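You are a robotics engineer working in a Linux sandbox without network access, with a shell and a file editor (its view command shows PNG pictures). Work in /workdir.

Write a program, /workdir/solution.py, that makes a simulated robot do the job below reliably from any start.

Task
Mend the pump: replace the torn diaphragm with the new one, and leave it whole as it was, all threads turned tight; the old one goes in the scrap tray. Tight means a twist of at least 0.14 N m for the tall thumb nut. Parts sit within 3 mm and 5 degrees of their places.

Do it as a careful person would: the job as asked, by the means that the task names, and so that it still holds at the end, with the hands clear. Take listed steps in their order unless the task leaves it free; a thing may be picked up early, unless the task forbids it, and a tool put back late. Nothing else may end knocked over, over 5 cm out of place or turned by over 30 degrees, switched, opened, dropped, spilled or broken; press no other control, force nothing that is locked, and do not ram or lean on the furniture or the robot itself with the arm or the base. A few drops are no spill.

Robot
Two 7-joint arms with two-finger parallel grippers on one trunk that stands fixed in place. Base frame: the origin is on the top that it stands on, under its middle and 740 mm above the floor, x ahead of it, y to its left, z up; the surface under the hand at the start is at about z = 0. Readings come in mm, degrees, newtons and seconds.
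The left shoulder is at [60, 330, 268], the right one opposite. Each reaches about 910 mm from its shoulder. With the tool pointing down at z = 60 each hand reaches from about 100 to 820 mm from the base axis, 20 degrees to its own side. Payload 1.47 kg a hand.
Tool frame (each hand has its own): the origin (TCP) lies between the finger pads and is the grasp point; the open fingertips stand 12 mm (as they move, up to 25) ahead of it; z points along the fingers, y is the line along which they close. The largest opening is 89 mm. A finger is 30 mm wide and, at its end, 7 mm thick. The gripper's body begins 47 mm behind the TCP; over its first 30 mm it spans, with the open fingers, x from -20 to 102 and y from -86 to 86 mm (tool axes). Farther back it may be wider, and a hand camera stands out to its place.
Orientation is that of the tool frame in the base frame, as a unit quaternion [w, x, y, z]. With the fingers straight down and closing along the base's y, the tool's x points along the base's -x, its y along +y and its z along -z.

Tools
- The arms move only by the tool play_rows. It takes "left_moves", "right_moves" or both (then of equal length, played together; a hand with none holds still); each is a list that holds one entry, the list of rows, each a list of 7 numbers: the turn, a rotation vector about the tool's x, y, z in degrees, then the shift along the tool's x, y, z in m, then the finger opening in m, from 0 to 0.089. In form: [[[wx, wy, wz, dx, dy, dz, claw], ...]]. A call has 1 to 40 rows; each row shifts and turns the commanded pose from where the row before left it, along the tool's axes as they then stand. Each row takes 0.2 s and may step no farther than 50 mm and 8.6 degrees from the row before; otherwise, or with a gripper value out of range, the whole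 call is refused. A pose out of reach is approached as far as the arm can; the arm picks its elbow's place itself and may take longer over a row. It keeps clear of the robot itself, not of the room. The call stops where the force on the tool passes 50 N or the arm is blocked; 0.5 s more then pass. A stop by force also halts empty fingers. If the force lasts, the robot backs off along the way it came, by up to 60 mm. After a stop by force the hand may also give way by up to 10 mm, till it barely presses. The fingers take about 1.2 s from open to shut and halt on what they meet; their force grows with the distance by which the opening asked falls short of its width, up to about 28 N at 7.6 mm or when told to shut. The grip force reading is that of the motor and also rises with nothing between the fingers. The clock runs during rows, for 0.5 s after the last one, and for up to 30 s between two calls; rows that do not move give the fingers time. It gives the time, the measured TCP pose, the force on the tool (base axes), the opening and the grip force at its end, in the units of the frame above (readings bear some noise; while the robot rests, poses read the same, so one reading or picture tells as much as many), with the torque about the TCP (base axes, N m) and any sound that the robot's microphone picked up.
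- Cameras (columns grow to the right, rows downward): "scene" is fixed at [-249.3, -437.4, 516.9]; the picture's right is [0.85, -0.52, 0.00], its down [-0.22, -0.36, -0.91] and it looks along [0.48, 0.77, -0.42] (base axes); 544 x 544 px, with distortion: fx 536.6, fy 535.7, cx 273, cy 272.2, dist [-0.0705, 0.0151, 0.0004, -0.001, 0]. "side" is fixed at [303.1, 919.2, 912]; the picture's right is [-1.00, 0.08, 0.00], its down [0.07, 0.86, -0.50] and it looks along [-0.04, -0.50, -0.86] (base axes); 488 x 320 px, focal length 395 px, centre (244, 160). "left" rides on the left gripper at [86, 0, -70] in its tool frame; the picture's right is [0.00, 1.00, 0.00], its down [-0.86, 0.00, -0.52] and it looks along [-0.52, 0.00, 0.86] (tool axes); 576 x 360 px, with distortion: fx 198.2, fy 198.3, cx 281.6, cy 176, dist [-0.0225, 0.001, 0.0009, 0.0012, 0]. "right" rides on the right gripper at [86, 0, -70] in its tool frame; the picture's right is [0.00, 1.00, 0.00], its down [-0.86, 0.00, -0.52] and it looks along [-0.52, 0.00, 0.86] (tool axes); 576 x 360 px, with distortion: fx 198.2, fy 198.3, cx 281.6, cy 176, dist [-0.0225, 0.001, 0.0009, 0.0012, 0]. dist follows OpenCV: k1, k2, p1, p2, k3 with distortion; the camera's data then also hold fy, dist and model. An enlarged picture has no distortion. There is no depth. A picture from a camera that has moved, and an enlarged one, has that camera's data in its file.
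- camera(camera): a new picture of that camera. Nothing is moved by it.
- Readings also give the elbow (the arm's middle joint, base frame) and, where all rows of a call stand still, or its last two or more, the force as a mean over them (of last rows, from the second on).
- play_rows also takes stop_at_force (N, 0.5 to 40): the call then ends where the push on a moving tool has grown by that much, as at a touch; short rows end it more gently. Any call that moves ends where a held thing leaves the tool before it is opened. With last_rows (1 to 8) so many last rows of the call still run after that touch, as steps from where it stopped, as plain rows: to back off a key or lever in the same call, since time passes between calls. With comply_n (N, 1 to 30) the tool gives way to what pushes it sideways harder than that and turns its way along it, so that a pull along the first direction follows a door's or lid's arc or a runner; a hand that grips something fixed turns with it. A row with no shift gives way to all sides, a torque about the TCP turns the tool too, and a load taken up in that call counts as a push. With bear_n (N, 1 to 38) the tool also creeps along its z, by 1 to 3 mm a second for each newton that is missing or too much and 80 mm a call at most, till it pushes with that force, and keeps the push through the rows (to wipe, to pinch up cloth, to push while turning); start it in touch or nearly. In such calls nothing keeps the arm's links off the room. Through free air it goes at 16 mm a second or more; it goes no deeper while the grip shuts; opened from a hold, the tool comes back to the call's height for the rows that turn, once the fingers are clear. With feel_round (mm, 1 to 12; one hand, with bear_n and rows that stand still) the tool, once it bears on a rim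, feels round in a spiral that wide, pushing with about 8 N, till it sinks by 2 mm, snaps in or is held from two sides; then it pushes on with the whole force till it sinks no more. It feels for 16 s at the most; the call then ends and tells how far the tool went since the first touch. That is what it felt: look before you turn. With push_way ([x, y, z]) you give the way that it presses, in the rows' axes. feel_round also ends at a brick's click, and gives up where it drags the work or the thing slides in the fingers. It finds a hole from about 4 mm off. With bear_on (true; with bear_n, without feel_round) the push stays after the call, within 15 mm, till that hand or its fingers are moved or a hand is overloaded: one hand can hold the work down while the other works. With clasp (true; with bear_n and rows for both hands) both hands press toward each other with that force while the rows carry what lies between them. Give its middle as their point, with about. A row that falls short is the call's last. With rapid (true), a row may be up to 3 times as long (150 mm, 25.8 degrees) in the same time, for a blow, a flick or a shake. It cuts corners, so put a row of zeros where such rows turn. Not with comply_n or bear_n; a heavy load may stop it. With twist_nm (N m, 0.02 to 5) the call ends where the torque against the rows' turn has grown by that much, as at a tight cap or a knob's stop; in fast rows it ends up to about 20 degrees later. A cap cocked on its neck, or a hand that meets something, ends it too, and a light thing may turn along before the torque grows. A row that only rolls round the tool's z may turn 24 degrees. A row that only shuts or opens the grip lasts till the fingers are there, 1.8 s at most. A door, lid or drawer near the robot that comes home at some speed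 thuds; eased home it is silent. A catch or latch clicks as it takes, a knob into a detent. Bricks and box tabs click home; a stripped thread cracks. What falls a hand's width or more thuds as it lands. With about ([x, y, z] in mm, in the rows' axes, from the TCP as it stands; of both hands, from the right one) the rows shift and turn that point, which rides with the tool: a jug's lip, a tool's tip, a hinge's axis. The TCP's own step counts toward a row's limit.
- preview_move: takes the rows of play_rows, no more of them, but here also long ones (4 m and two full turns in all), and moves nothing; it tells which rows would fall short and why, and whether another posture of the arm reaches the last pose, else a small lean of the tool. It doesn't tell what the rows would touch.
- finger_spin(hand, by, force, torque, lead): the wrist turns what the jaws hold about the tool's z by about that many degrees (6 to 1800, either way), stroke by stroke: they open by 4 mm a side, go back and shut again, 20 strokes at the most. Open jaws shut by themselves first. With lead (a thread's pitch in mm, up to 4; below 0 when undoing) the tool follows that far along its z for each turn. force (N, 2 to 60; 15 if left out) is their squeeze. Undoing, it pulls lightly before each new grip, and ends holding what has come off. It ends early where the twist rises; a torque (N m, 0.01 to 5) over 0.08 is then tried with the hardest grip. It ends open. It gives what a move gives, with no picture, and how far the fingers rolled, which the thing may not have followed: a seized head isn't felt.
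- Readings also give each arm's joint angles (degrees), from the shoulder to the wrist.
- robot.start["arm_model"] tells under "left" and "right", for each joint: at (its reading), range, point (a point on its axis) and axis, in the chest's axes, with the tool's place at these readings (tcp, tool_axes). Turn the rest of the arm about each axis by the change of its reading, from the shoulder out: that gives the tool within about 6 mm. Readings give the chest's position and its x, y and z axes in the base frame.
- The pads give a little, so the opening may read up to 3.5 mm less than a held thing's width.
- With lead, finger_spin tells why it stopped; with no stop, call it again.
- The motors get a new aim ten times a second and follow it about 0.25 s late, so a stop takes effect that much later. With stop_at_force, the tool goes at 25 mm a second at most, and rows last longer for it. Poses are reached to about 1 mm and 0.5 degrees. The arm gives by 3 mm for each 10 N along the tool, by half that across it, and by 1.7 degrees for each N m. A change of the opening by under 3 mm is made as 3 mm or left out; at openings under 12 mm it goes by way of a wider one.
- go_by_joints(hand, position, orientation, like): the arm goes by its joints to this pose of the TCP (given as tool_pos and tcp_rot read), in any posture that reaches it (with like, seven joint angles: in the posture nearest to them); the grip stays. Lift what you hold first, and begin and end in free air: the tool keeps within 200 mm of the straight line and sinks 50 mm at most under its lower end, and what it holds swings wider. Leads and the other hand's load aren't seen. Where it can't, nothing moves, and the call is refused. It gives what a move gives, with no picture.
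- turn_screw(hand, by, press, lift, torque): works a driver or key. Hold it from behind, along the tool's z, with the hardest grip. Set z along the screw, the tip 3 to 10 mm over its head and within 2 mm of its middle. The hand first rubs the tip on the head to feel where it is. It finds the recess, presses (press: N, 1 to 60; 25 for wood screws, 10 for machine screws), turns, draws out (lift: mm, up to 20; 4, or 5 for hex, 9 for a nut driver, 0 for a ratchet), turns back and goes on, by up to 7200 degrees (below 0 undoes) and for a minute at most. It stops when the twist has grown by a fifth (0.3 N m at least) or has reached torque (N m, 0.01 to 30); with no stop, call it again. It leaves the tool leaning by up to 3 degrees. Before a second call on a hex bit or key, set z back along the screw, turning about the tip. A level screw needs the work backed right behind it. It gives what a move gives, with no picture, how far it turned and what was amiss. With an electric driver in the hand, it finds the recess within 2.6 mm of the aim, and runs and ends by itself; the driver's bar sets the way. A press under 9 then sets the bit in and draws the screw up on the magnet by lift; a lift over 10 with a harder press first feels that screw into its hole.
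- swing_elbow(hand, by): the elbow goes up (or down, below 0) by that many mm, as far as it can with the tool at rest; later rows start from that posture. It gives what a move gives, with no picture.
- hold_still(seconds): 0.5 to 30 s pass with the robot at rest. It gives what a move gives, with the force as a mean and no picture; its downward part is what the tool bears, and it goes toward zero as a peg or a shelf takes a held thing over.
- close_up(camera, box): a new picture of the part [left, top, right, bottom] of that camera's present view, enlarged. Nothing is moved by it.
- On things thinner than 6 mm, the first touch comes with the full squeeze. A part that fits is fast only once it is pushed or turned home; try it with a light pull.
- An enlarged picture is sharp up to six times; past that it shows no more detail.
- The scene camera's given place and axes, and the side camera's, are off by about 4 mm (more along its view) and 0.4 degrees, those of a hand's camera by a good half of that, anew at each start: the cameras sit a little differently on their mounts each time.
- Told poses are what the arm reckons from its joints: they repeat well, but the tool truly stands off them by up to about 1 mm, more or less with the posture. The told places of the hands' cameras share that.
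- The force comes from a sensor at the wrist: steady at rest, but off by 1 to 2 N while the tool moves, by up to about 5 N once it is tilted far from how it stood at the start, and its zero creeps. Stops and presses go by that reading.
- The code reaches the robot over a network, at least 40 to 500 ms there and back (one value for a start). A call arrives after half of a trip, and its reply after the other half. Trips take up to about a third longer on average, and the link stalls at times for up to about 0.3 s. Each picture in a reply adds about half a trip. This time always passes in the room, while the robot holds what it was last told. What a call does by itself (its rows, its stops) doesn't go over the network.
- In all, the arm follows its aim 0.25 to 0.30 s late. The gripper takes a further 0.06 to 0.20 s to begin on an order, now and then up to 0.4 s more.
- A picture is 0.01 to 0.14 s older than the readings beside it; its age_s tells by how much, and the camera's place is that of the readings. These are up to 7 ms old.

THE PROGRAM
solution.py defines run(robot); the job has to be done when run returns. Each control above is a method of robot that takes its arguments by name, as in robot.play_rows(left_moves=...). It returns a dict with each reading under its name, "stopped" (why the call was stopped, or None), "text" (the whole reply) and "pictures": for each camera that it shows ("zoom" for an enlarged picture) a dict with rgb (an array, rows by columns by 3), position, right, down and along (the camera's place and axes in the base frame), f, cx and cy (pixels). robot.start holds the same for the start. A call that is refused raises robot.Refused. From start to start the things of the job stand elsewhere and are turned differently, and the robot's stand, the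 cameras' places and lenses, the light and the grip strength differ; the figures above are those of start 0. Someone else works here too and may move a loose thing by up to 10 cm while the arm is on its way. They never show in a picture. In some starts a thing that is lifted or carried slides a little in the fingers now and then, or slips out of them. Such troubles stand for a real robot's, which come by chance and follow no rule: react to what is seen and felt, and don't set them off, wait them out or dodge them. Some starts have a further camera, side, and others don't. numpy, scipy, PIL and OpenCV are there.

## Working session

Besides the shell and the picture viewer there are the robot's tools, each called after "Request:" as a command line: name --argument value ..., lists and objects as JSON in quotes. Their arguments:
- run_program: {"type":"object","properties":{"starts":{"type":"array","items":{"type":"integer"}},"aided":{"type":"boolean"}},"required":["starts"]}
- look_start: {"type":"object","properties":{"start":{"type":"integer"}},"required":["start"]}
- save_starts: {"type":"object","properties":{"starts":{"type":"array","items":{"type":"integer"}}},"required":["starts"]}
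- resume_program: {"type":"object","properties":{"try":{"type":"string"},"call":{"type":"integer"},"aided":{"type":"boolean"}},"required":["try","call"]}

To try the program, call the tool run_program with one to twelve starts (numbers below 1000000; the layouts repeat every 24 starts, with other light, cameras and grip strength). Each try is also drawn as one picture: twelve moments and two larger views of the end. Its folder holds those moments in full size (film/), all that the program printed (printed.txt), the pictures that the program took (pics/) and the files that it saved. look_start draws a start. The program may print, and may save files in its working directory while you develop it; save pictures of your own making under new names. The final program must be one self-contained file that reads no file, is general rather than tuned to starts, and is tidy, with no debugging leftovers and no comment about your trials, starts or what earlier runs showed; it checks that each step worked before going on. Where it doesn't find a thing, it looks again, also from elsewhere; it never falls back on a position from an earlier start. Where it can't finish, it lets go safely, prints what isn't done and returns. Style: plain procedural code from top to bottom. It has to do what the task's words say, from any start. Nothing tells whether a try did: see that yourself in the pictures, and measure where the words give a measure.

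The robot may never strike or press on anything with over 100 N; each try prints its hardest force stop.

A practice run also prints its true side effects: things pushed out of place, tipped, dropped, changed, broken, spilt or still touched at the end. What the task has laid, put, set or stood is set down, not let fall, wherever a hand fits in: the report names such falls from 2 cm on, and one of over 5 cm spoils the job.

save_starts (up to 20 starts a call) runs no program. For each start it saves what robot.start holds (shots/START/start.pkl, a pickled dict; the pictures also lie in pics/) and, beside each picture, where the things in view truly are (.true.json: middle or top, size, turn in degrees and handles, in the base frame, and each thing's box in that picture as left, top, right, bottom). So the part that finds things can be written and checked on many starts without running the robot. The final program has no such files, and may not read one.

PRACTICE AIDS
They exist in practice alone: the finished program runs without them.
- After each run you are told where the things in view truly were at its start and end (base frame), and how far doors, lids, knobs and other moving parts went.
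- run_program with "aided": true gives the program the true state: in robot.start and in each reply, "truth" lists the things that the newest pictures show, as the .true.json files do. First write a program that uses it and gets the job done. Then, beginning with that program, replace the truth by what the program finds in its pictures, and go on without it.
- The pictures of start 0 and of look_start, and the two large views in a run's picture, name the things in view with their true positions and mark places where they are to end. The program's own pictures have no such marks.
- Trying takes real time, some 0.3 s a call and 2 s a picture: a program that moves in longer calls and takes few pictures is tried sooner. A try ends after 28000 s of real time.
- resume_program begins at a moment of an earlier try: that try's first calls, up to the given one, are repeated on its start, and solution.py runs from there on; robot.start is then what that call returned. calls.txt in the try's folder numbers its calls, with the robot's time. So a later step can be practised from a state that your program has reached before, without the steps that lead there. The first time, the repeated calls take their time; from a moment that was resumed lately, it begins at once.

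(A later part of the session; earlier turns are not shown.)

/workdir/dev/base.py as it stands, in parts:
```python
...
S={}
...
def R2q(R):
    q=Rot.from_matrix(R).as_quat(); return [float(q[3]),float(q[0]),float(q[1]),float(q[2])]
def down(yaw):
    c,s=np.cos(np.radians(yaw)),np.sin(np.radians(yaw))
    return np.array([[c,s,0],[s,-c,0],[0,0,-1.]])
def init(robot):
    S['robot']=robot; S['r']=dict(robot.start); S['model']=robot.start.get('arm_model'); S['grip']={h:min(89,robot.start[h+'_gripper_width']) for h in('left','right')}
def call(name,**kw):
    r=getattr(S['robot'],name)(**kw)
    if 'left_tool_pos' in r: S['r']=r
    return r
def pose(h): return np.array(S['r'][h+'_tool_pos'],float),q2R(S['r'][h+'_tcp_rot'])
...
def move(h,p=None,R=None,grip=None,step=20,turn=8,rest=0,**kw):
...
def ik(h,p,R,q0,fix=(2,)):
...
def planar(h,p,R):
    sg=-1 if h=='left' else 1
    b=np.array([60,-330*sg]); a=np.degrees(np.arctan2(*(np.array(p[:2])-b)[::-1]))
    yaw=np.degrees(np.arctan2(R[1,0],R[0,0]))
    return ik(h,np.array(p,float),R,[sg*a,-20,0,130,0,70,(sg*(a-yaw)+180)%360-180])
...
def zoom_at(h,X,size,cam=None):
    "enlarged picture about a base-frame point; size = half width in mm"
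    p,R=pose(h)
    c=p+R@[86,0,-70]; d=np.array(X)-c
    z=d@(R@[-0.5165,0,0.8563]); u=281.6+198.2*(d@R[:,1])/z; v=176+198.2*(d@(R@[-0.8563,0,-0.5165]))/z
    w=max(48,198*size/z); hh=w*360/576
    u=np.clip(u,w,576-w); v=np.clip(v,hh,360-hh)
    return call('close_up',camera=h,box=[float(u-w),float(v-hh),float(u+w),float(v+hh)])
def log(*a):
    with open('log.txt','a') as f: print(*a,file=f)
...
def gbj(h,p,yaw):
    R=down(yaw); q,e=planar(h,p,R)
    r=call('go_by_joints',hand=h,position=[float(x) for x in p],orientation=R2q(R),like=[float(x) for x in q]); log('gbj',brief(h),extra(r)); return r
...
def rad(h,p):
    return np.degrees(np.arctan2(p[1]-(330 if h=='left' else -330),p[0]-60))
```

View /tmp/a.png

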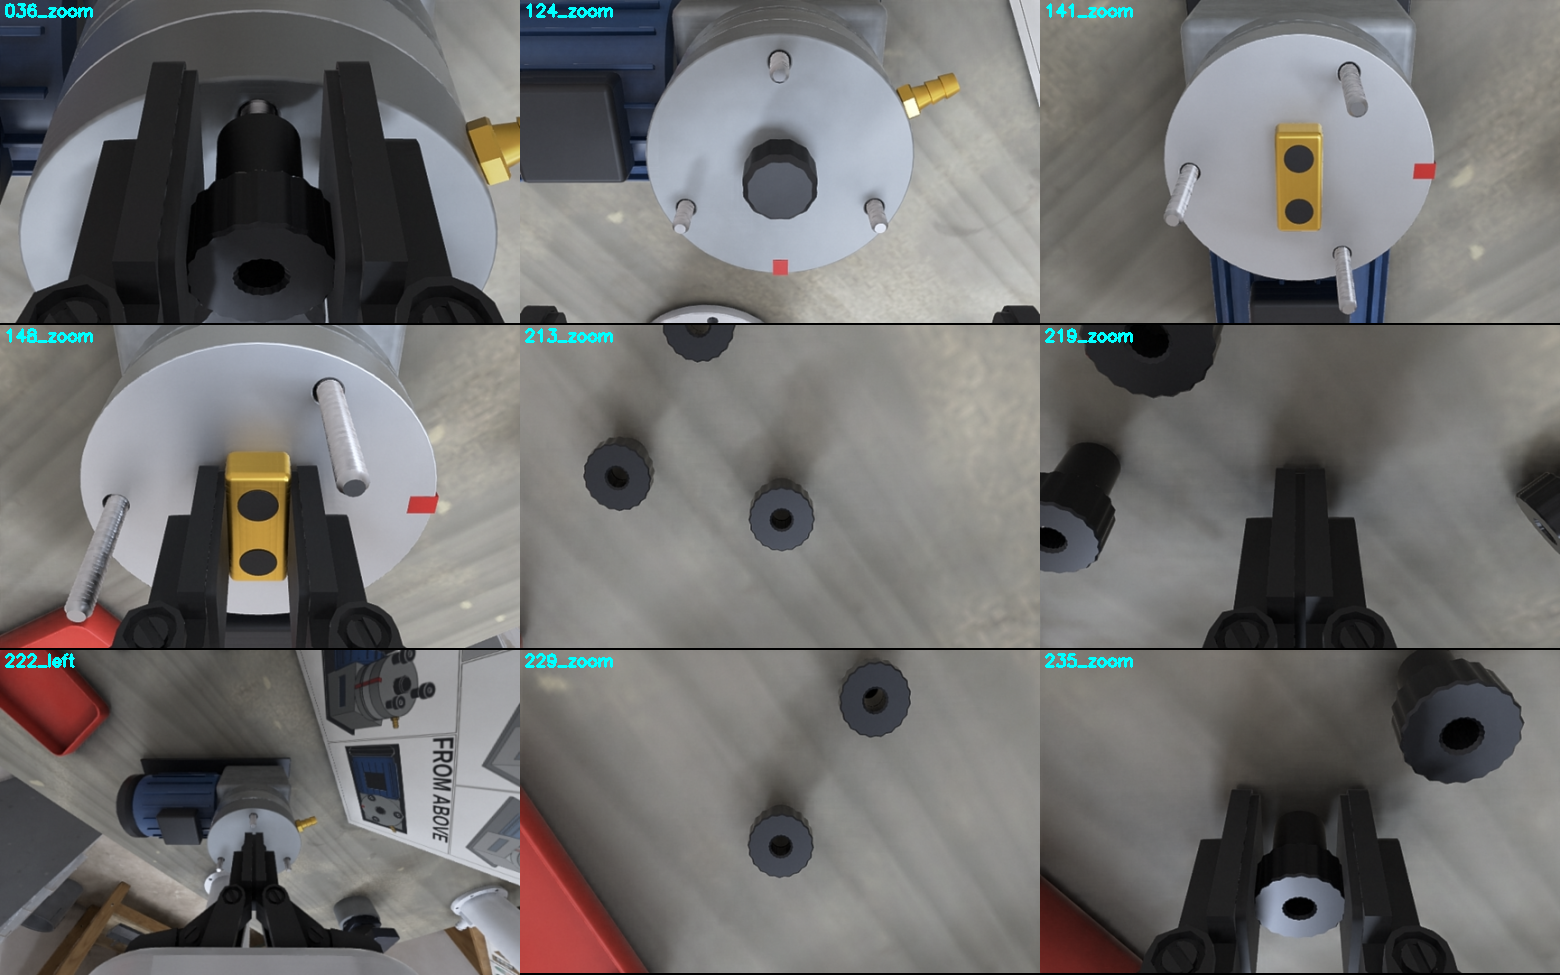

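```bash
cd /workdir && cat > dev/e9.py <<'EOF'
import json,re
ALL={}
def note(r):
    for t in r.get('truth',[]):
        ALL[t['name']+(str(t.get('centre')) if 'nut' in t['name'] else '')]=t
def BASE(h): return np.array([60,330. if h=='left' else -330])
def polar(h,az,r,z): return np.array([*(BASE(h)+r*np.array([np.cos(np.radians(az)),np.sin(np.radians(az))])),z])
def posture(h,p,R,psi):
    q,e=planar(h,p,R)
    for k in np.linspace(0,psi,6)[1:]:
        q[2]=k; q,e=ik(h,np.array(p,float),R,q)
    return q,e
def hop(h,p,yaw):
    p0,R0=pose(h); a0=rad(h,p0); a1=rad(h,p); n=int(abs(a1-a0)//60)+1
    r0=np.linalg.norm(p0[:2]-BASE(h)); r1=np.linalg.norm(np.array(p[:2])-BASE(h)); d=(yaw-a1+180)%360-180
    for k in range(1,n+1):
        f=k/n; a=a0+(a1-a0)*f
        gbj(h,polar(h,a,r0+(r1-r0)*f,p0[2]+(p[2]-p0[2])*f),a+d)
def scan(robot,psis):
    h='left'; az=-50
    move(h,grip=30)
    for psi in psis:
        for d in range(-150,151,30):
            p=polar(h,az,190,270); R=down(az+d); q,e=posture(h,p,R,psi)
            if abs(q[6])>174 or e>1: continue
            try: call('go_by_joints',hand=h,position=p.tolist(),orientation=R2q(R),like=q.tolist())
            except robot.Refused as e: log('SCAN',psi,d,'refused',str(e)[:100]); continue
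            out=[]
            for z in (130,147,181):
                u=R.T@(polar(h,az,0,0)-polar(h,az,5,0))/1000
                rows=[[0,0,0,0,0,(270-z)/1000,0.03]]+[[0,0,0,*map(float,u),0.03]]*22
                t=call('preview_move',left_moves=[rows])['text']; m=re.search(r'row (\d+)',t)
                out.append((190-5*(int(m[1])-2) if m else 80,t[t.find('('):][:70] if m else ''))
            log('SCAN',psi,d,S['r'][h+'_joint angles'],out)
def run(robot):
    init(robot); note(robot.start)
    for h in('left','right'):
        p,R=pose(h); p[2]=470; move(h,p,R,step=40); a=rad(h,p)
        call('close_up',camera=h,box=[130,170,434,360])
        for d in (135,45,-45,-135):
            gbj(h,p,a+d); note(call('camera',camera=h))
        move(h,grip=0); call('close_up',camera=h,box=[230,190,334,255]); call('close_up',camera=h,box=[190,190,374,305]); move(h,grip=89)
    t=ALL['vacuum pump']; a=np.radians(t['yaw']); C=np.array(t['centre'][:2])+60*np.array([np.cos(a),np.sin(a)])
    h=min(('left','right'),key=lambda h:np.linalg.norm(C-BASE(h))); o='left' if h=='right' else 'right'
    p,R=pose(o); gbj(o,polar(o,rad(o,p),200,520),rad(o,p))
    for name in('vacuum pump','new diaphragm','scrap tray'):
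        if name not in ALL:
            try: hop(h,polar(h,-120 if h=='left' else 120,260,400),-120 if h=='left' else 120); note(call('camera',camera=h))
            except robot.Refused: log('refused lookout')
        if name not in ALL: continue
        X=C if name=='vacuum pump' else np.array(ALL[name]['centre'][:2]); a=rad(h,X)
        try:
            hop(h,[*X,350],a); note(call('camera',camera=h)); zoom_at(h,[*X,100 if name=='vacuum pump' else 20],200 if name=='vacuum pump' else 150)
            if name=='vacuum pump':
                for d in(-80,80): gbj(h,[*X,250],a+d); zoom_at(h,[*X,140],110)
                gbj(h,[*X,350],a)
        except robot.Refused as e: log('refused',name,e)
    json.dump(ALL,open('all.json','w'))
    if 'pump leaflet' in ALL and ALL['pump leaflet']['centre'][0]<0 and h=='left': scan(robot,(0,25,-25,50,-50,75,-75))
EOF
cat dev/base.py dev/e9.py > solution.py
```

```text
(no output)
```

Request:
run_program --starts '[480,481,482,483,484,485,486,487,488,489,490,491]' --aided true

```text
start 480: the program ran to its end; ended at 79 s after 48 calls; force stops 0; side effects: none; picture: runs/013_start480/film.png
truly, at the start (base frame, mm): vacuum pump middle [319.0, 369.0, 78.0], turned 169.0 degrees; new diaphragm middle [-137.0, 89.0, 25.0], turned -129.0 degrees; valve plate middle [260.0, 380.0, 119.0], turned 169.0 degrees; pump head middle [253.0, 382.0, 139.0], turned 169.0 degrees; tall thumb nut middle [253.0, 342.0, 154.0], turned 169.0 degrees; tall thumb nut middle [298.0, 390.0, 154.0], turned 169.0 degrees; tall thumb nut middle [229.0, 403.0, 154.0], turned 169.0 degrees; scrap top [383.0, 601.0, 4.0], turned -113.0 degrees; pump leaflet middle [504.0, 170.0, 133.0], turned -138.0 degrees
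truly, at the end (base frame, mm): vacuum pump middle [319.0, 369.0, 78.0], turned 169.0 degrees; new diaphragm middle [-137.0, 89.0, 25.0], turned -129.0 degrees; valve plate middle [260.0, 380.0, 119.0], turned 169.0 degrees; pump head middle [253.0, 382.0, 139.0], turned 169.0 degrees; tall thumb nut middle [253.0, 342.0, 154.0], turned 169.0 degrees; tall thumb nut middle [298.0, 390.0, 154.0], turned 169.0 degrees; tall thumb nut middle [229.0, 403.0, 154.0], turned 169.0 degrees; scrap top [383.0, 601.0, 4.0], turned -113.0 degrees; scrap tray middle [383.0, 601.0, 13.0], turned -113.0 degrees

start 481: the program ran to its end; ended at 50 s after 42 calls; force stops 0; side effects: none; picture: runs/013_start481/film.png
truly, at the start (base frame, mm): vacuum pump middle [178.0, 119.0, 78.0], turned -52.0 degrees; new diaphragm middle [85.0, -114.0, 25.0], turned -99.0 degrees; valve plate middle [215.0, 72.0, 119.0], turned -52.0 degrees; pump head middle [219.0, 66.0, 139.0], turned -52.0 degrees; tall thumb nut middle [246.0, 96.0, 154.0], turned -52.0 degrees; tall thumb nut middle [180.0, 89.0, 154.0], turned -52.0 degrees; tall thumb nut middle [224.0, 34.0, 154.0], turned -52.0 degrees; scrap top [108.0, 563.0, 4.0], turned -115.0 degrees; pump leaflet middle [457.0, 374.0, 133.0], turned -105.0 degrees
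truly, at the end (base frame, mm): vacuum pump middle [178.0, 119.0, 78.0], turned -52.0 degrees; new diaphragm middle [85.0, -114.0, 25.0], turned -99.0 degrees; valve plate middle [215.0, 72.0, 119.0], turned -52.0 degrees; pump head middle [219.0, 66.0, 139.0], turned -52.0 degrees; tall thumb nut middle [246.0, 96.0, 154.0], turned -52.0 degrees; tall thumb nut middle [180.0, 89.0, 154.0], turned -52.0 degrees; tall thumb nut middle [224.0, 34.0, 154.0], turned -52.0 degrees; scrap top [108.0, 563.0, 4.0], turned -115.0 degrees; spares board middle [85.0, -114.0, 9.0], turned -99.0 degrees

start 482: the program ran to its end; ended at 52 s after 43 calls; force stops 0; side effects: none; picture: runs/013_start482/film.png
truly, at the start (base frame, mm): vacuum pump middle [233.0, 275.0, 78.0], turned 66.0 degrees; new diaphragm middle [283.0, 522.0, 25.0], turned 99.0 degrees; valve plate middle [257.0, 329.0, 119.0], turned 66.0 degrees; pump head middle [260.0, 336.0, 139.0], turned 66.0 degrees; tall thumb nut middle [222.0, 345.0, 154.0], turned 66.0 degrees; tall thumb nut middle [258.0, 290.0, 154.0], turned 66.0 degrees; tall thumb nut middle [287.0, 355.0, 154.0], turned 66.0 degrees; scrap top [302.0, -192.0, 4.0], turned 80.0 degrees; spares board middle [283.0, 522.0, 9.0], turned 99.0 degrees
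truly, at the end (base frame, mm): vacuum pump middle [233.0, 275.0, 78.0], turned 66.0 degrees; new diaphragm middle [283.0, 522.0, 25.0], turned 99.0 degrees; valve plate middle [257.0, 329.0, 119.0], turned 66.0 degrees; pump head middle [260.0, 336.0, 139.0], turned 66.0 degrees; tall thumb nut middle [222.0, 345.0, 154.0], turned 66.0 degrees; tall thumb nut middle [258.0, 290.0, 154.0], turned 66.0 degrees; tall thumb nut middle [287.0, 355.0, 154.0], turned 66.0 degrees; scrap top [302.0, -192.0, 4.0], turned 80.0 degrees

start 483: the program ran to its end; ended at 56 s after 45 calls; force stops 0; side effects: none; picture: runs/013_start483/film.png
truly, at the start (base frame, mm): vacuum pump middle [196.0, 204.0, 78.0], turned -177.0 degrees; new diaphragm middle [-137.0, 106.0, 25.0], turned -118.0 degrees; valve plate middle [136.0, 201.0, 119.0], turned -177.0 degrees; pump head middle [129.0, 201.0, 139.0], turned -177.0 degrees; tall thumb nut middle [138.0, 162.0, 154.0], turned -177.0 degrees; tall thumb nut middle [171.0, 219.0, 154.0], turned -177.0 degrees; tall thumb nut middle [100.0, 216.0, 154.0], turned -177.0 degrees; scrap top [429.0, 645.0, 4.0], turned -122.0 degrees; pump leaflet middle [428.0, 41.0, 133.0], turned -139.0 degrees; scrap tray middle [429.0, 645.0, 13.0], turned -122.0 degrees
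truly, at the end (base frame, mm): vacuum pump middle [196.0, 204.0, 78.0], turned -177.0 degrees; new diaphragm middle [-137.0, 106.0, 25.0], turned -118.0 degrees; valve plate middle [136.0, 201.0, 119.0], turned -177.0 degrees; pump head middle [129.0, 201.0, 139.0], turned -177.0 degrees; tall thumb nut middle [138.0, 162.0, 154.0], turned -177.0 degrees; tall thumb nut middle [171.0, 219.0, 154.0], turned -177.0 degrees; tall thumb nut middle [100.0, 216.0, 154.0], turned -177.0 degrees; scrap top [429.0, 645.0, 4.0], turned -122.0 degrees; scrap tray middle [429.0, 645.0, 13.0], turned -122.0 degrees

start 484: the program ran to its end; ended at 73 s after 47 calls; force stops 0; side effects: none; picture: runs/013_start484/film.png
truly, at the start (base frame, mm): vacuum pump middle [312.0, 360.0, 78.0], turned -84.0 degrees; new diaphragm middle [-132.0, 125.0, 25.0], turned -141.0 degrees; valve plate middle [318.0, 300.0, 119.0], turned -84.0 degrees; pump head middle [319.0, 293.0, 139.0], turned -84.0 degrees; tall thumb nut middle [357.0, 304.0, 154.0], turned -84.0 degrees; tall thumb nut middle [298.0, 333.0, 154.0], turned -84.0 degrees; tall thumb nut middle [306.0, 263.0, 154.0], turned -84.0 degrees; scrap top [434.0, 587.0, 4.0], turned -141.0 degrees; pump leaflet middle [501.0, 154.0, 133.0], turned -147.0 degrees; scrap tray middle [434.0, 587.0, 13.0], turned -141.0 degrees
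truly, at the end (base frame, mm): vacuum pump middle [312.0, 360.0, 78.0], turned -84.0 degrees; new diaphragm middle [-132.0, 125.0, 25.0], turned -141.0 degrees; valve plate middle [318.0, 300.0, 119.0], turned -84.0 degrees; pump head middle [319.0, 293.0, 139.0], turned -84.0 degrees; tall thumb nut middle [357.0, 304.0, 154.0], turned -84.0 degrees; tall thumb nut middle [298.0, 333.0, 154.0], turned -84.0 degrees; tall thumb nut middle [306.0, 263.0, 154.0], turned -84.0 degrees; scrap top [434.0, 587.0, 4.0], turned -141.0 degrees; scrap tray middle [434.0, 587.0, 13.0], turned -141.0 degrees

start 485: the program ran to its end; ended at 60 s after 40 calls; force stops 0; side effects: none; picture: runs/013_start485/film.png
truly, at the start (base frame, mm): vacuum pump middle [147.0, -99.0, 78.0], turned 80.0 degrees; new diaphragm middle [198.0, 96.0, 25.0], turned 81.0 degrees; valve plate middle [157.0, -40.0, 119.0], turned 80.0 degrees; pump head middle [159.0, -33.0, 139.0], turned 80.0 degrees; tall thumb nut middle [119.0, -33.0, 154.0], turned 80.0 degrees; tall thumb nut middle [167.0, -78.0, 154.0], turned 80.0 degrees; tall thumb nut middle [180.0, -8.0, 154.0], turned 80.0 degrees; scrap top [231.0, -621.0, 4.0], turned 75.0 degrees; spares board middle [198.0, 96.0, 9.0], turned 81.0 degrees
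truly, at the end (base frame, mm): vacuum pump middle [147.0, -99.0, 78.0], turned 80.0 degrees; new diaphragm middle [198.0, 96.0, 25.0], turned 81.0 degrees; valve plate middle [157.0, -40.0, 119.0], turned 80.0 degrees; pump head middle [159.0, -33.0, 139.0], turned 80.0 degrees; tall thumb nut middle [119.0, -33.0, 154.0], turned 80.0 degrees; tall thumb nut middle [167.0, -78.0, 154.0], turned 80.0 degrees; tall thumb nut middle [180.0, -8.0, 154.0], turned 80.0 degrees; scrap top [231.0, -621.0, 4.0], turned 75.0 degrees; spares board middle [198.0, 96.0, 9.0], turned 81.0 degrees

start 486: the program ran to its end; ended at 61 s after 47 calls; force stops 0; side effects: none; picture: runs/013_start486/film.png
truly, at the start (base frame, mm): vacuum pump middle [183.0, 165.0, 78.0], turned -107.0 degrees; new diaphragm middle [-127.0, 102.0, 25.0], turned -119.0 degrees; valve plate middle [166.0, 108.0, 119.0], turned -107.0 degrees; pump head middle [163.0, 101.0, 139.0], turned -107.0 degrees; tall thumb nut middle [203.0, 96.0, 154.0], turned -107.0 degrees; tall thumb nut middle [160.0, 146.0, 154.0], turned -107.0 degrees; tall thumb nut middle [139.0, 79.0, 154.0], turned -107.0 degrees; scrap top [385.0, 624.0, 4.0], turned -169.0 degrees; pump leaflet middle [447.0, 71.0, 133.0], turned -143.0 degrees; scrap tray middle [385.0, 624.0, 13.0], turned -169.0 degrees
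truly, at the end (base frame, mm): vacuum pump middle [183.0, 165.0, 78.0], turned -107.0 degrees; new diaphragm middle [-127.0, 102.0, 25.0], turned -119.0 degrees; valve plate middle [166.0, 108.0, 119.0], turned -107.0 degrees; pump head middle [163.0, 101.0, 139.0], turned -107.0 degrees; tall thumb nut middle [203.0, 96.0, 154.0], turned -107.0 degrees; tall thumb nut middle [160.0, 146.0, 154.0], turned -107.0 degrees; tall thumb nut middle [139.0, 79.0, 154.0], turned -107.0 degrees; scrap top [385.0, 624.0, 4.0], turned -169.0 degrees; scrap tray middle [385.0, 624.0, 13.0], turned -169.0 degrees

start 487: the program ran to its end; ended at 70 s after 43 calls; force stops 0; side effects: none; picture: runs/013_start487/film.png
truly, at the start (base frame, mm): vacuum pump middle [200.0, -106.0, 78.0], turned 23.0 degrees; new diaphragm middle [252.0, 225.0, 25.0], turned 89.0 degrees; valve plate middle [255.0, -83.0, 119.0], turned 23.0 degrees; pump head middle [262.0, -80.0, 139.0], turned 23.0 degrees; tall thumb nut middle [240.0, -47.0, 154.0], turned 23.0 degrees; tall thumb nut middle [229.0, -112.0, 154.0], turned 23.0 degrees; tall thumb nut middle [294.0, -84.0, 154.0], turned 23.0 degrees; scrap top [291.0, -503.0, 4.0], turned 90.0 degrees; scrap tray middle [291.0, -503.0, 13.0], turned 90.0 degrees
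truly, at the end (base frame, mm): vacuum pump middle [200.0, -106.0, 78.0], turned 23.0 degrees; new diaphragm middle [252.0, 225.0, 25.0], turned 89.0 degrees; valve plate middle [255.0, -83.0, 119.0], turned 23.0 degrees; pump head middle [262.0, -80.0, 139.0], turned 23.0 degrees; tall thumb nut middle [240.0, -47.0, 154.0], turned 23.0 degrees; tall thumb nut middle [229.0, -112.0, 154.0], turned 23.0 degrees; tall thumb nut middle [294.0, -84.0, 154.0], turned 23.0 degrees; scrap top [291.0, -503.0, 4.0], turned 90.0 degrees; scrap tray middle [291.0, -503.0, 13.0], turned 90.0 degrees

start 488: the program ran to its end; ended at 66 s after 46 calls; force stops 0; side effects: none; picture: runs/013_start488/film.png
truly, at the start (base frame, mm): vacuum pump middle [132.0, 121.0, 78.0], turned -128.0 degrees; new diaphragm middle [-179.0, 63.0, 25.0], turned -143.0 degrees; valve plate middle [95.0, 74.0, 119.0], turned -128.0 degrees; pump head middle [90.0, 68.0, 139.0], turned -128.0 degrees; tall thumb nut middle [125.0, 50.0, 154.0], turned -128.0 degrees; tall thumb nut middle [104.0, 112.0, 154.0], turned -128.0 degrees; tall thumb nut middle [60.0, 57.0, 154.0], turned -128.0 degrees; scrap top [301.0, 567.0, 4.0], turned -152.0 degrees; pump leaflet middle [472.0, 106.0, 133.0], turned -120.0 degrees; scrap tray middle [301.0, 567.0, 13.0], turned -152.0 degrees
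truly, at the end (base frame, mm): vacuum pump middle [132.0, 121.0, 78.0], turned -128.0 degrees; new diaphragm middle [-179.0, 63.0, 25.0], turned -143.0 degrees; valve plate middle [95.0, 74.0, 119.0], turned -128.0 degrees; pump head middle [90.0, 68.0, 139.0], turned -128.0 degrees; tall thumb nut middle [125.0, 50.0, 154.0], turned -128.0 degrees; tall thumb nut middle [104.0, 112.0, 154.0], turned -128.0 degrees; tall thumb nut middle [60.0, 57.0, 154.0], turned -128.0 degrees; scrap top [301.0, 567.0, 4.0], turned -152.0 degrees; scrap tray middle [301.0, 567.0, 13.0], turned -152.0 degrees

start 489: the program ran to its end; ended at 60 s after 44 calls; force stops 0; side effects: none; picture: runs/013_start489/film.png
truly, at the start (base frame, mm): vacuum pump middle [255.0, 211.0, 78.0], turned -146.0 degrees; new diaphragm middle [-163.0, 8.0, 25.0], turned -159.0 degrees; valve plate middle [205.0, 177.0, 119.0], turned -146.0 degrees; pump head middle [199.0, 173.0, 139.0], turned -146.0 degrees; tall thumb nut middle [227.0, 145.0, 154.0], turned -146.0 degrees; tall thumb nut middle [225.0, 210.0, 154.0], turned -146.0 degrees; tall thumb nut middle [166.0, 171.0, 154.0], turned -146.0 degrees; scrap top [361.0, 568.0, 4.0], turned -153.0 degrees; pump leaflet middle [384.0, 7.0, 133.0], turned -135.0 degrees; scrap tray middle [361.0, 568.0, 13.0], turned -153.0 degrees
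truly, at the end (base frame, mm): vacuum pump middle [255.0, 211.0, 78.0], turned -146.0 degrees; new diaphragm middle [-163.0, 8.0, 25.0], turned -159.0 degrees; valve plate middle [205.0, 177.0, 119.0], turned -146.0 degrees; pump head middle [199.0, 173.0, 139.0], turned -146.0 degrees; tall thumb nut middle [227.0, 145.0, 154.0], turned -146.0 degrees; tall thumb nut middle [225.0, 210.0, 154.0], turned -146.0 degrees; tall thumb nut middle [166.0, 171.0, 154.0], turned -146.0 degrees; scrap top [361.0, 568.0, 4.0], turned -153.0 degrees; scrap tray middle [361.0, 568.0, 13.0], turned -153.0 degrees

start 490: the program ran to its end; ended at 66 s after 40 calls; force stops 0; side effects: none; picture: runs/013_start490/film.png
truly, at the start (base frame, mm): vacuum pump middle [221.0, 83.0, 78.0], turned -111.0 degrees; new diaphragm middle [78.0, -144.0, 25.0], turned -66.0 degrees; valve plate middle [199.0, 28.0, 119.0], turned -111.0 degrees; pump head middle [197.0, 21.0, 139.0], turned -111.0 degrees; tall thumb nut middle [236.0, 13.0, 154.0], turned -111.0 degrees; tall thumb nut middle [197.0, 67.0, 154.0], turned -111.0 degrees; tall thumb nut middle [171.0, 1.0, 154.0], turned -111.0 degrees; scrap top [10.0, 572.0, 4.0], turned -119.0 degrees; pump leaflet middle [477.0, 286.0, 133.0], turned -94.0 degrees
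truly, at the end (base frame, mm): vacuum pump middle [221.0, 83.0, 78.0], turned -111.0 degrees; new diaphragm middle [78.0, -144.0, 25.0], turned -66.0 degrees; valve plate middle [199.0, 28.0, 119.0], turned -111.0 degrees; pump head middle [197.0, 21.0, 139.0], turned -111.0 degrees; tall thumb nut middle [236.0, 13.0, 154.0], turned -111.0 degrees; tall thumb nut middle [197.0, 67.0, 154.0], turned -111.0 degrees; tall thumb nut middle [171.0, 1.0, 154.0], turned -111.0 degrees; scrap top [10.0, 572.0, 4.0], turned -119.0 degrees; spares board middle [78.0, -144.0, 9.0], turned -66.0 degrees

start 491: the program ran to its end; ended at 59 s after 47 calls; force stops 0; side effects: none; picture: runs/013_start491/film.png
truly, at the start (base frame, mm): vacuum pump middle [259.0, 190.0, 78.0], turned -140.0 degrees; new diaphragm middle [-108.0, 113.0, 25.0], turned -152.0 degrees; valve plate middle [213.0, 151.0, 119.0], turned -140.0 degrees; pump head middle [207.0, 146.0, 139.0], turned -140.0 degrees; tall thumb nut middle [238.0, 121.0, 154.0], turned -140.0 degrees; tall thumb nut middle [229.0, 186.0, 154.0], turned -140.0 degrees; tall thumb nut middle [175.0, 141.0, 154.0], turned -140.0 degrees; scrap top [474.0, 606.0, 4.0], turned -128.0 degrees; pump leaflet middle [456.0, 86.0, 133.0], turned -126.0 degrees; scrap tray middle [474.0, 606.0, 13.0], turned -128.0 degrees
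truly, at the end (base frame, mm): vacuum pump middle [259.0, 190.0, 78.0], turned -140.0 degrees; new diaphragm middle [-108.0, 113.0, 25.0], turned -152.0 degrees; valve plate middle [213.0, 151.0, 119.0], turned -140.0 degrees; pump head middle [207.0, 146.0, 139.0], turned -140.0 degrees; tall thumb nut middle [238.0, 121.0, 154.0], turned -140.0 degrees; tall thumb nut middle [229.0, 186.0, 154.0], turned -140.0 degrees; tall thumb nut middle [175.0, 141.0, 154.0], turned -140.0 degrees; scrap top [474.0, 606.0, 4.0], turned -128.0 degrees; scrap tray middle [474.0, 606.0, 13.0], turned -128.0 degrees
```

```bash
cd /workdir && sed -i "s/    if 'pump leaflet' in ALL and ALL.*scan(robot,(0,25,-25,50,-50,75,-75))/    if t['yaw']==-72: hop(h,polar(h,-50,190,350),-50); scan(robot,(0,25,-25,50,-50,75,-75))/" dev/e9.py && tail -2 dev/e9.py && cat dev/base.py dev/e9.py > solution.py; grep -h refused runs/013*/log.txt | cut -c1-200
```

```text
    json.dump(ALL,open('all.json','w'))
    if t['yaw']==-72: hop(h,polar(h,-50,190,350),-50); scan(robot,(0,25,-25,50,-50,75,-75))
refused lookout
refused lookout
refused new diaphragm it found no way there; nothing moved
refused new diaphragm it found no way there; nothing moved
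refused lookout
refused new diaphragm it found no way there; nothing moved
refused new diaphragm it found no way there; nothing moved
refused new diaphragm it found no way there; nothing moved
refused lookout
```

Request:
run_program --starts '[492,493,494,495,496,497,498,499,500,501,502,503]' --aided true

```text
start 492: the program ran to its end; ended at 58 s after 47 calls; force stops 0; side effects: none; picture: runs/014_start492/film.png
truly, at the start (base frame, mm): vacuum pump middle [320.0, 357.0, 78.0], turned -81.0 degrees; new diaphragm middle [-131.0, 109.0, 25.0], turned -137.0 degrees; valve plate middle [330.0, 298.0, 119.0], turned -81.0 degrees; pump head middle [331.0, 291.0, 139.0], turned -81.0 degrees; tall thumb nut middle [368.0, 304.0, 154.0], turned -81.0 degrees; tall thumb nut middle [308.0, 330.0, 154.0], turned -81.0 degrees; tall thumb nut middle [319.0, 261.0, 154.0], turned -81.0 degrees; scrap top [469.0, 595.0, 4.0], turned -149.0 degrees; pump leaflet middle [391.0, 56.0, 133.0], turned -138.0 degrees; scrap tray middle [469.0, 595.0, 13.0], turned -149.0 degrees
truly, at the end (base frame, mm): vacuum pump middle [320.0, 357.0, 78.0], turned -81.0 degrees; new diaphragm middle [-131.0, 109.0, 25.0], turned -137.0 degrees; valve plate middle [330.0, 298.0, 119.0], turned -81.0 degrees; pump head middle [331.0, 291.0, 139.0], turned -81.0 degrees; tall thumb nut middle [368.0, 304.0, 154.0], turned -81.0 degrees; tall thumb nut middle [308.0, 330.0, 154.0], turned -81.0 degrees; tall thumb nut middle [319.0, 261.0, 154.0], turned -81.0 degrees; scrap top [469.0, 595.0, 4.0], turned -149.0 degrees; scrap tray middle [469.0, 595.0, 13.0], turned -149.0 degrees

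start 493: the program ran to its end; ended at 147 s after 174 calls; force stops 0; side effects: none; picture: runs/014_start493/film.png
truly, at the start (base frame, mm): vacuum pump middle [252.0, 364.0, 78.0], turned -72.0 degrees; new diaphragm middle [-133.0, 162.0, 25.0], turned -133.0 degrees; valve plate middle [271.0, 306.0, 119.0], turned -72.0 degrees; pump head middle [273.0, 299.0, 139.0], turned -72.0 degrees; tall thumb nut middle [308.0, 318.0, 154.0], turned -72.0 degrees; tall thumb nut middle [244.0, 335.0, 154.0], turned -72.0 degrees; tall thumb nut middle [265.0, 268.0, 154.0], turned -72.0 degrees; scrap top [446.0, 627.0, 4.0], turned -116.0 degrees; pump leaflet middle [466.0, 80.0, 133.0], turned -120.0 degrees; scrap tray middle [446.0, 627.0, 13.0], turned -116.0 degrees
truly, at the end (base frame, mm): vacuum pump middle [252.0, 364.0, 78.0], turned -72.0 degrees; new diaphragm middle [-133.0, 162.0, 25.0], turned -133.0 degrees; valve plate middle [271.0, 306.0, 119.0], turned -72.0 degrees; pump head middle [273.0, 299.0, 139.0], turned -72.0 degrees; tall thumb nut middle [308.0, 318.0, 154.0], turned -72.0 degrees; tall thumb nut middle [244.0, 335.0, 154.0], turned -72.0 degrees; tall thumb nut middle [265.0, 268.0, 154.0], turned -72.0 degrees; scrap top [446.0, 627.0, 4.0], turned -116.0 degrees; pump leaflet middle [466.0, 80.0, 133.0], turned -120.0 degrees; spares board middle [-133.0, 162.0, 9.0], turned -133.0 degrees

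start 494: the program ran to its end; ended at 50 s after 42 calls; force stops 0; side effects: none; picture: runs/014_start494/film.png
truly, at the start (base frame, mm): vacuum pump middle [163.0, 91.0, 78.0], turned -78.0 degrees; new diaphragm middle [103.0, -108.0, 25.0], turned -84.0 degrees; valve plate middle [175.0, 32.0, 119.0], turned -78.0 degrees; pump head middle [176.0, 25.0, 139.0], turned -78.0 degrees; tall thumb nut middle [213.0, 40.0, 154.0], turned -78.0 degrees; tall thumb nut middle [151.0, 63.0, 154.0], turned -78.0 degrees; tall thumb nut middle [166.0, -6.0, 154.0], turned -78.0 degrees; scrap top [105.0, 642.0, 4.0], turned -82.0 degrees; pump leaflet middle [430.0, 364.0, 133.0], turned -102.0 degrees
truly, at the end (base frame, mm): vacuum pump middle [163.0, 91.0, 78.0], turned -78.0 degrees; new diaphragm middle [103.0, -108.0, 25.0], turned -84.0 degrees; valve plate middle [175.0, 32.0, 119.0], turned -78.0 degrees; pump head middle [176.0, 25.0, 139.0], turned -78.0 degrees; tall thumb nut middle [213.0, 40.0, 154.0], turned -78.0 degrees; tall thumb nut middle [151.0, 63.0, 154.0], turned -78.0 degrees; tall thumb nut middle [166.0, -6.0, 154.0], turned -78.0 degrees; scrap top [105.0, 642.0, 4.0], turned -82.0 degrees; spares board middle [103.0, -108.0, 9.0], turned -84.0 degrees

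start 495: the program ran to its end; ended at 61 s after 40 calls; force stops 0; side effects: none; picture: runs/014_start495/film.png
truly, at the start (base frame, mm): vacuum pump middle [157.0, -141.0, 78.0], turned 84.0 degrees; new diaphragm middle [254.0, 185.0, 25.0], turned 112.0 degrees; valve plate middle [164.0, -82.0, 119.0], turned 84.0 degrees; pump head middle [165.0, -74.0, 139.0], turned 84.0 degrees; tall thumb nut middle [125.0, -77.0, 154.0], turned 84.0 degrees; tall thumb nut middle [176.0, -119.0, 154.0], turned 84.0 degrees; tall thumb nut middle [184.0, -48.0, 154.0], turned 84.0 degrees; scrap top [133.0, -488.0, 4.0], turned 57.0 degrees
truly, at the end (base frame, mm): vacuum pump middle [157.0, -141.0, 78.0], turned 84.0 degrees; new diaphragm middle [254.0, 185.0, 25.0], turned 112.0 degrees; valve plate middle [164.0, -82.0, 119.0], turned 84.0 degrees; pump head middle [165.0, -74.0, 139.0], turned 84.0 degrees; tall thumb nut middle [125.0, -77.0, 154.0], turned 84.0 degrees; tall thumb nut middle [176.0, -119.0, 154.0], turned 84.0 degrees; tall thumb nut middle [184.0, -48.0, 154.0], turned 84.0 degrees; scrap top [133.0, -488.0, 4.0], turned 57.0 degrees; spares board middle [254.0, 185.0, 9.0], turned 112.0 degrees

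start 496: the program ran to its end; ended at 84 s after 44 calls; force stops 0; side effects: none; picture: runs/014_start496/film.png
truly, at the start (base frame, mm): vacuum pump middle [175.0, -153.0, 78.0], turned 106.0 degrees; new diaphragm middle [158.0, 155.0, 25.0], turned 108.0 degrees; valve plate middle [159.0, -95.0, 119.0], turned 106.0 degrees; pump head middle [157.0, -88.0, 139.0], turned 106.0 degrees; tall thumb nut middle [121.0, -105.0, 154.0], turned 106.0 degrees; tall thumb nut middle [184.0, -125.0, 154.0], turned 106.0 degrees; tall thumb nut middle [165.0, -56.0, 154.0], turned 106.0 degrees; scrap top [199.0, -583.0, 4.0], turned 92.0 degrees; scrap tray middle [199.0, -583.0, 13.0], turned 92.0 degrees
truly, at the end (base frame, mm): vacuum pump middle [175.0, -153.0, 78.0], turned 106.0 degrees; new diaphragm middle [158.0, 155.0, 25.0], turned 108.0 degrees; valve plate middle [159.0, -95.0, 119.0], turned 106.0 degrees; pump head middle [157.0, -88.0, 139.0], turned 106.0 degrees; tall thumb nut middle [121.0, -105.0, 154.0], turned 106.0 degrees; tall thumb nut middle [184.0, -125.0, 154.0], turned 106.0 degrees; tall thumb nut middle [165.0, -56.0, 154.0], turned 106.0 degrees; scrap top [199.0, -583.0, 4.0], turned 92.0 degrees; scrap tray middle [199.0, -583.0, 13.0], turned 92.0 degrees

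start 497: the program ran to its end; ended at 57 s after 47 calls; force stops 0; side effects: none; picture: runs/014_start497/film.png
truly, at the start (base frame, mm): vacuum pump middle [248.0, 274.0, 78.0], turned -113.0 degrees; new diaphragm middle [-122.0, 97.0, 25.0], turned -136.0 degrees; valve plate middle [225.0, 219.0, 119.0], turned -113.0 degrees; pump head middle [222.0, 212.0, 139.0], turned -113.0 degrees; tall thumb nut middle [261.0, 203.0, 154.0], turned -113.0 degrees; tall thumb nut middle [223.0, 258.0, 154.0], turned -113.0 degrees; tall thumb nut middle [196.0, 193.0, 154.0], turned -113.0 degrees; scrap top [395.0, 667.0, 4.0], turned -130.0 degrees; pump leaflet middle [501.0, 135.0, 133.0], turned -117.0 degrees; scrap tray middle [395.0, 667.0, 13.0], turned -130.0 degrees
truly, at the end (base frame, mm): vacuum pump middle [248.0, 274.0, 78.0], turned -113.0 degrees; new diaphragm middle [-122.0, 97.0, 25.0], turned -136.0 degrees; valve plate middle [225.0, 219.0, 119.0], turned -113.0 degrees; pump head middle [222.0, 212.0, 139.0], turned -113.0 degrees; tall thumb nut middle [261.0, 203.0, 154.0], turned -113.0 degrees; tall thumb nut middle [223.0, 258.0, 154.0], turned -113.0 degrees; tall thumb nut middle [196.0, 193.0, 154.0], turned -113.0 degrees; scrap top [395.0, 667.0, 4.0], turned -130.0 degrees; scrap tray middle [395.0, 667.0, 13.0], turned -130.0 degrees

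start 498: the program ran to its end; ended at 52 s after 44 calls; force stops 0; side effects: none; picture: runs/014_start498/film.png
truly, at the start (base frame, mm): vacuum pump middle [234.0, 285.0, 78.0], turned -135.0 degrees; new diaphragm middle [-181.0, 19.0, 25.0], turned -140.0 degrees; valve plate middle [192.0, 243.0, 119.0], turned -135.0 degrees; pump head middle [186.0, 238.0, 139.0], turned -135.0 degrees; tall thumb nut middle [219.0, 215.0, 154.0], turned -135.0 degrees; tall thumb nut middle [205.0, 279.0, 154.0], turned -135.0 degrees; tall thumb nut middle [155.0, 229.0, 154.0], turned -135.0 degrees; scrap top [279.0, 550.0, 4.0], turned -158.0 degrees; pump leaflet middle [378.0, 31.0, 133.0], turned -135.0 degrees; scrap tray middle [279.0, 550.0, 13.0], turned -158.0 degrees
truly, at the end (base frame, mm): vacuum pump middle [234.0, 285.0, 78.0], turned -135.0 degrees; new diaphragm middle [-181.0, 19.0, 25.0], turned -140.0 degrees; valve plate middle [192.0, 243.0, 119.0], turned -135.0 degrees; pump head middle [186.0, 238.0, 139.0], turned -135.0 degrees; tall thumb nut middle [219.0, 215.0, 154.0], turned -135.0 degrees; tall thumb nut middle [205.0, 279.0, 154.0], turned -135.0 degrees; tall thumb nut middle [155.0, 229.0, 154.0], turned -135.0 degrees; scrap top [279.0, 550.0, 4.0], turned -158.0 degrees; scrap tray middle [279.0, 550.0, 13.0], turned -158.0 degrees

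start 499: the program ran to its end; ended at 52 s after 43 calls; force stops 0; side effects: none; picture: runs/014_start499/film.png
truly, at the start (base frame, mm): vacuum pump middle [126.0, 178.0, 78.0], turned -126.0 degrees; new diaphragm middle [-248.0, -5.0, 25.0], turned -149.0 degrees; valve plate middle [91.0, 130.0, 119.0], turned -126.0 degrees; pump head middle [86.0, 124.0, 139.0], turned -126.0 degrees; tall thumb nut middle [122.0, 107.0, 154.0], turned -126.0 degrees; tall thumb nut middle [98.0, 168.0, 154.0], turned -126.0 degrees; tall thumb nut middle [56.0, 111.0, 154.0], turned -126.0 degrees; scrap top [332.0, 511.0, 4.0], turned -155.0 degrees; pump leaflet middle [355.0, -10.0, 133.0], turned -139.0 degrees; scrap tray middle [332.0, 511.0, 13.0], turned -155.0 degrees
truly, at the end (base frame, mm): vacuum pump middle [126.0, 178.0, 78.0], turned -126.0 degrees; new diaphragm middle [-248.0, -5.0, 25.0], turned -149.0 degrees; valve plate middle [91.0, 130.0, 119.0], turned -126.0 degrees; pump head middle [86.0, 124.0, 139.0], turned -126.0 degrees; tall thumb nut middle [122.0, 107.0, 154.0], turned -126.0 degrees; tall thumb nut middle [98.0, 168.0, 154.0], turned -126.0 degrees; tall thumb nut middle [56.0, 111.0, 154.0], turned -126.0 degrees; scrap top [332.0, 511.0, 4.0], turned -155.0 degrees; scrap tray middle [332.0, 511.0, 13.0], turned -155.0 degrees

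start 500: the program ran to its end; ended at 49 s after 42 calls; force stops 0; side effects: none; picture: runs/014_start500/film.png
truly, at the start (base frame, mm): vacuum pump middle [270.0, 272.0, 78.0], turned -171.0 degrees; new diaphragm middle [-244.0, 40.0, 25.0], turned -137.0 degrees; valve plate middle [211.0, 263.0, 119.0], turned -171.0 degrees; pump head middle [203.0, 261.0, 139.0], turned -171.0 degrees; tall thumb nut middle [217.0, 224.0, 154.0], turned -171.0 degrees; tall thumb nut middle [243.0, 285.0, 154.0], turned -171.0 degrees; tall thumb nut middle [173.0, 273.0, 154.0], turned -171.0 degrees; scrap top [315.0, 559.0, 4.0], turned -130.0 degrees; pump leaflet middle [337.0, -38.0, 133.0], turned -133.0 degrees; scrap tray middle [315.0, 559.0, 13.0], turned -130.0 degrees
truly, at the end (base frame, mm): vacuum pump middle [270.0, 272.0, 78.0], turned -171.0 degrees; new diaphragm middle [-244.0, 40.0, 25.0], turned -137.0 degrees; valve plate middle [211.0, 263.0, 119.0], turned -171.0 degrees; pump head middle [203.0, 261.0, 139.0], turned -171.0 degrees; tall thumb nut middle [217.0, 224.0, 154.0], turned -171.0 degrees; tall thumb nut middle [243.0, 285.0, 154.0], turned -171.0 degrees; tall thumb nut middle [173.0, 273.0, 154.0], turned -171.0 degrees; spares board middle [-244.0, 40.0, 9.0], turned -137.0 degrees

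start 501: the program ran to its end; ended at 69 s after 44 calls; force stops 0; side effects: none; picture: runs/014_start501/film.png
truly, at the start (base frame, mm): vacuum pump middle [199.0, -86.0, 78.0], turned 159.0 degrees; new diaphragm middle [257.0, 187.0, 25.0], turned 113.0 degrees; valve plate middle [143.0, -64.0, 119.0], turned 159.0 degrees; pump head middle [136.0, -61.0, 139.0], turned 159.0 degrees; tall thumb nut middle [129.0, -100.0, 154.0], turned 159.0 degrees; tall thumb nut middle [182.0, -61.0, 154.0], turned 159.0 degrees; tall thumb nut middle [116.0, -35.0, 154.0], turned 159.0 degrees; scrap top [188.0, -613.0, 4.0], turned 113.0 degrees; scrap tray middle [188.0, -613.0, 13.0], turned 113.0 degrees; spares board middle [257.0, 187.0, 9.0], turned 113.0 degrees
truly, at the end (base frame, mm): vacuum pump middle [199.0, -86.0, 78.0], turned 159.0 degrees; new diaphragm middle [257.0, 187.0, 25.0], turned 113.0 degrees; valve plate middle [143.0, -64.0, 119.0], turned 159.0 degrees; pump head middle [136.0, -61.0, 139.0], turned 159.0 degrees; tall thumb nut middle [129.0, -100.0, 154.0], turned 159.0 degrees; tall thumb nut middle [182.0, -61.0, 154.0], turned 159.0 degrees; tall thumb nut middle [116.0, -35.0, 154.0], turned 159.0 degrees; scrap top [188.0, -613.0, 4.0], turned 113.0 degrees; scrap tray middle [188.0, -613.0, 13.0], turned 113.0 degrees

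start 502: the program ran to its end; ended at 51 s after 43 calls; force stops 0; side effects: none; picture: runs/014_start502/film.png
truly, at the start (base frame, mm): vacuum pump middle [199.0, 248.0, 78.0], turned -137.0 degrees; new diaphragm middle [-135.0, 115.0, 25.0], turned -139.0 degrees; valve plate middle [155.0, 207.0, 119.0], turned -137.0 degrees; pump head middle [149.0, 202.0, 139.0], turned -137.0 degrees; tall thumb nut middle [181.0, 179.0, 154.0], turned -137.0 degrees; tall thumb nut middle [169.0, 243.0, 154.0], turned -137.0 degrees; tall thumb nut middle [118.0, 195.0, 154.0], turned -137.0 degrees; scrap top [368.0, 618.0, 4.0], turned -114.0 degrees; pump leaflet middle [429.0, 81.0, 133.0], turned -128.0 degrees; scrap tray middle [368.0, 618.0, 13.0], turned -114.0 degrees
truly, at the end (base frame, mm): vacuum pump middle [199.0, 248.0, 78.0], turned -137.0 degrees; new diaphragm middle [-135.0, 115.0, 25.0], turned -139.0 degrees; valve plate middle [155.0, 207.0, 119.0], turned -137.0 degrees; pump head middle [149.0, 202.0, 139.0], turned -137.0 degrees; tall thumb nut middle [181.0, 179.0, 154.0], turned -137.0 degrees; tall thumb nut middle [169.0, 243.0, 154.0], turned -137.0 degrees; tall thumb nut middle [118.0, 195.0, 154.0], turned -137.0 degrees; scrap top [368.0, 618.0, 4.0], turned -114.0 degrees; spares board middle [-135.0, 115.0, 9.0], turned -139.0 degrees

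start 503: the program ran to its end; ended at 64 s after 44 calls; force stops 0; side effects: none; picture: runs/014_start503/film.png
truly, at the start (base frame, mm): vacuum pump middle [272.0, 369.0, 78.0], turned 173.0 degrees; new diaphragm middle [-132.0, 115.0, 25.0], turned -120.0 degrees; valve plate middle [213.0, 376.0, 119.0], turned 173.0 degrees; pump head middle [205.0, 377.0, 139.0], turned 173.0 degrees; tall thumb nut middle [208.0, 338.0, 154.0], turned 173.0 degrees; tall thumb nut middle [250.0, 388.0, 154.0], turned 173.0 degrees; tall thumb nut middle [180.0, 397.0, 154.0], turned 173.0 degrees; scrap top [457.0, 613.0, 4.0], turned -154.0 degrees; pump leaflet middle [447.0, 103.0, 133.0], turned -147.0 degrees
truly, at the end (base frame, mm): vacuum pump middle [272.0, 369.0, 78.0], turned 173.0 degrees; new diaphragm middle [-132.0, 115.0, 25.0], turned -120.0 degrees; valve plate middle [213.0, 376.0, 119.0], turned 173.0 degrees; pump head middle [205.0, 377.0, 139.0], turned 173.0 degrees; tall thumb nut middle [208.0, 338.0, 154.0], turned 173.0 degrees; tall thumb nut middle [250.0, 388.0, 154.0], turned 173.0 degrees; tall thumb nut middle [180.0, 397.0, 154.0], turned 173.0 degrees; scrap top [457.0, 613.0, 4.0], turned -154.0 degrees; spares board middle [-132.0, 115.0, 9.0], turned -120.0 degrees
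```

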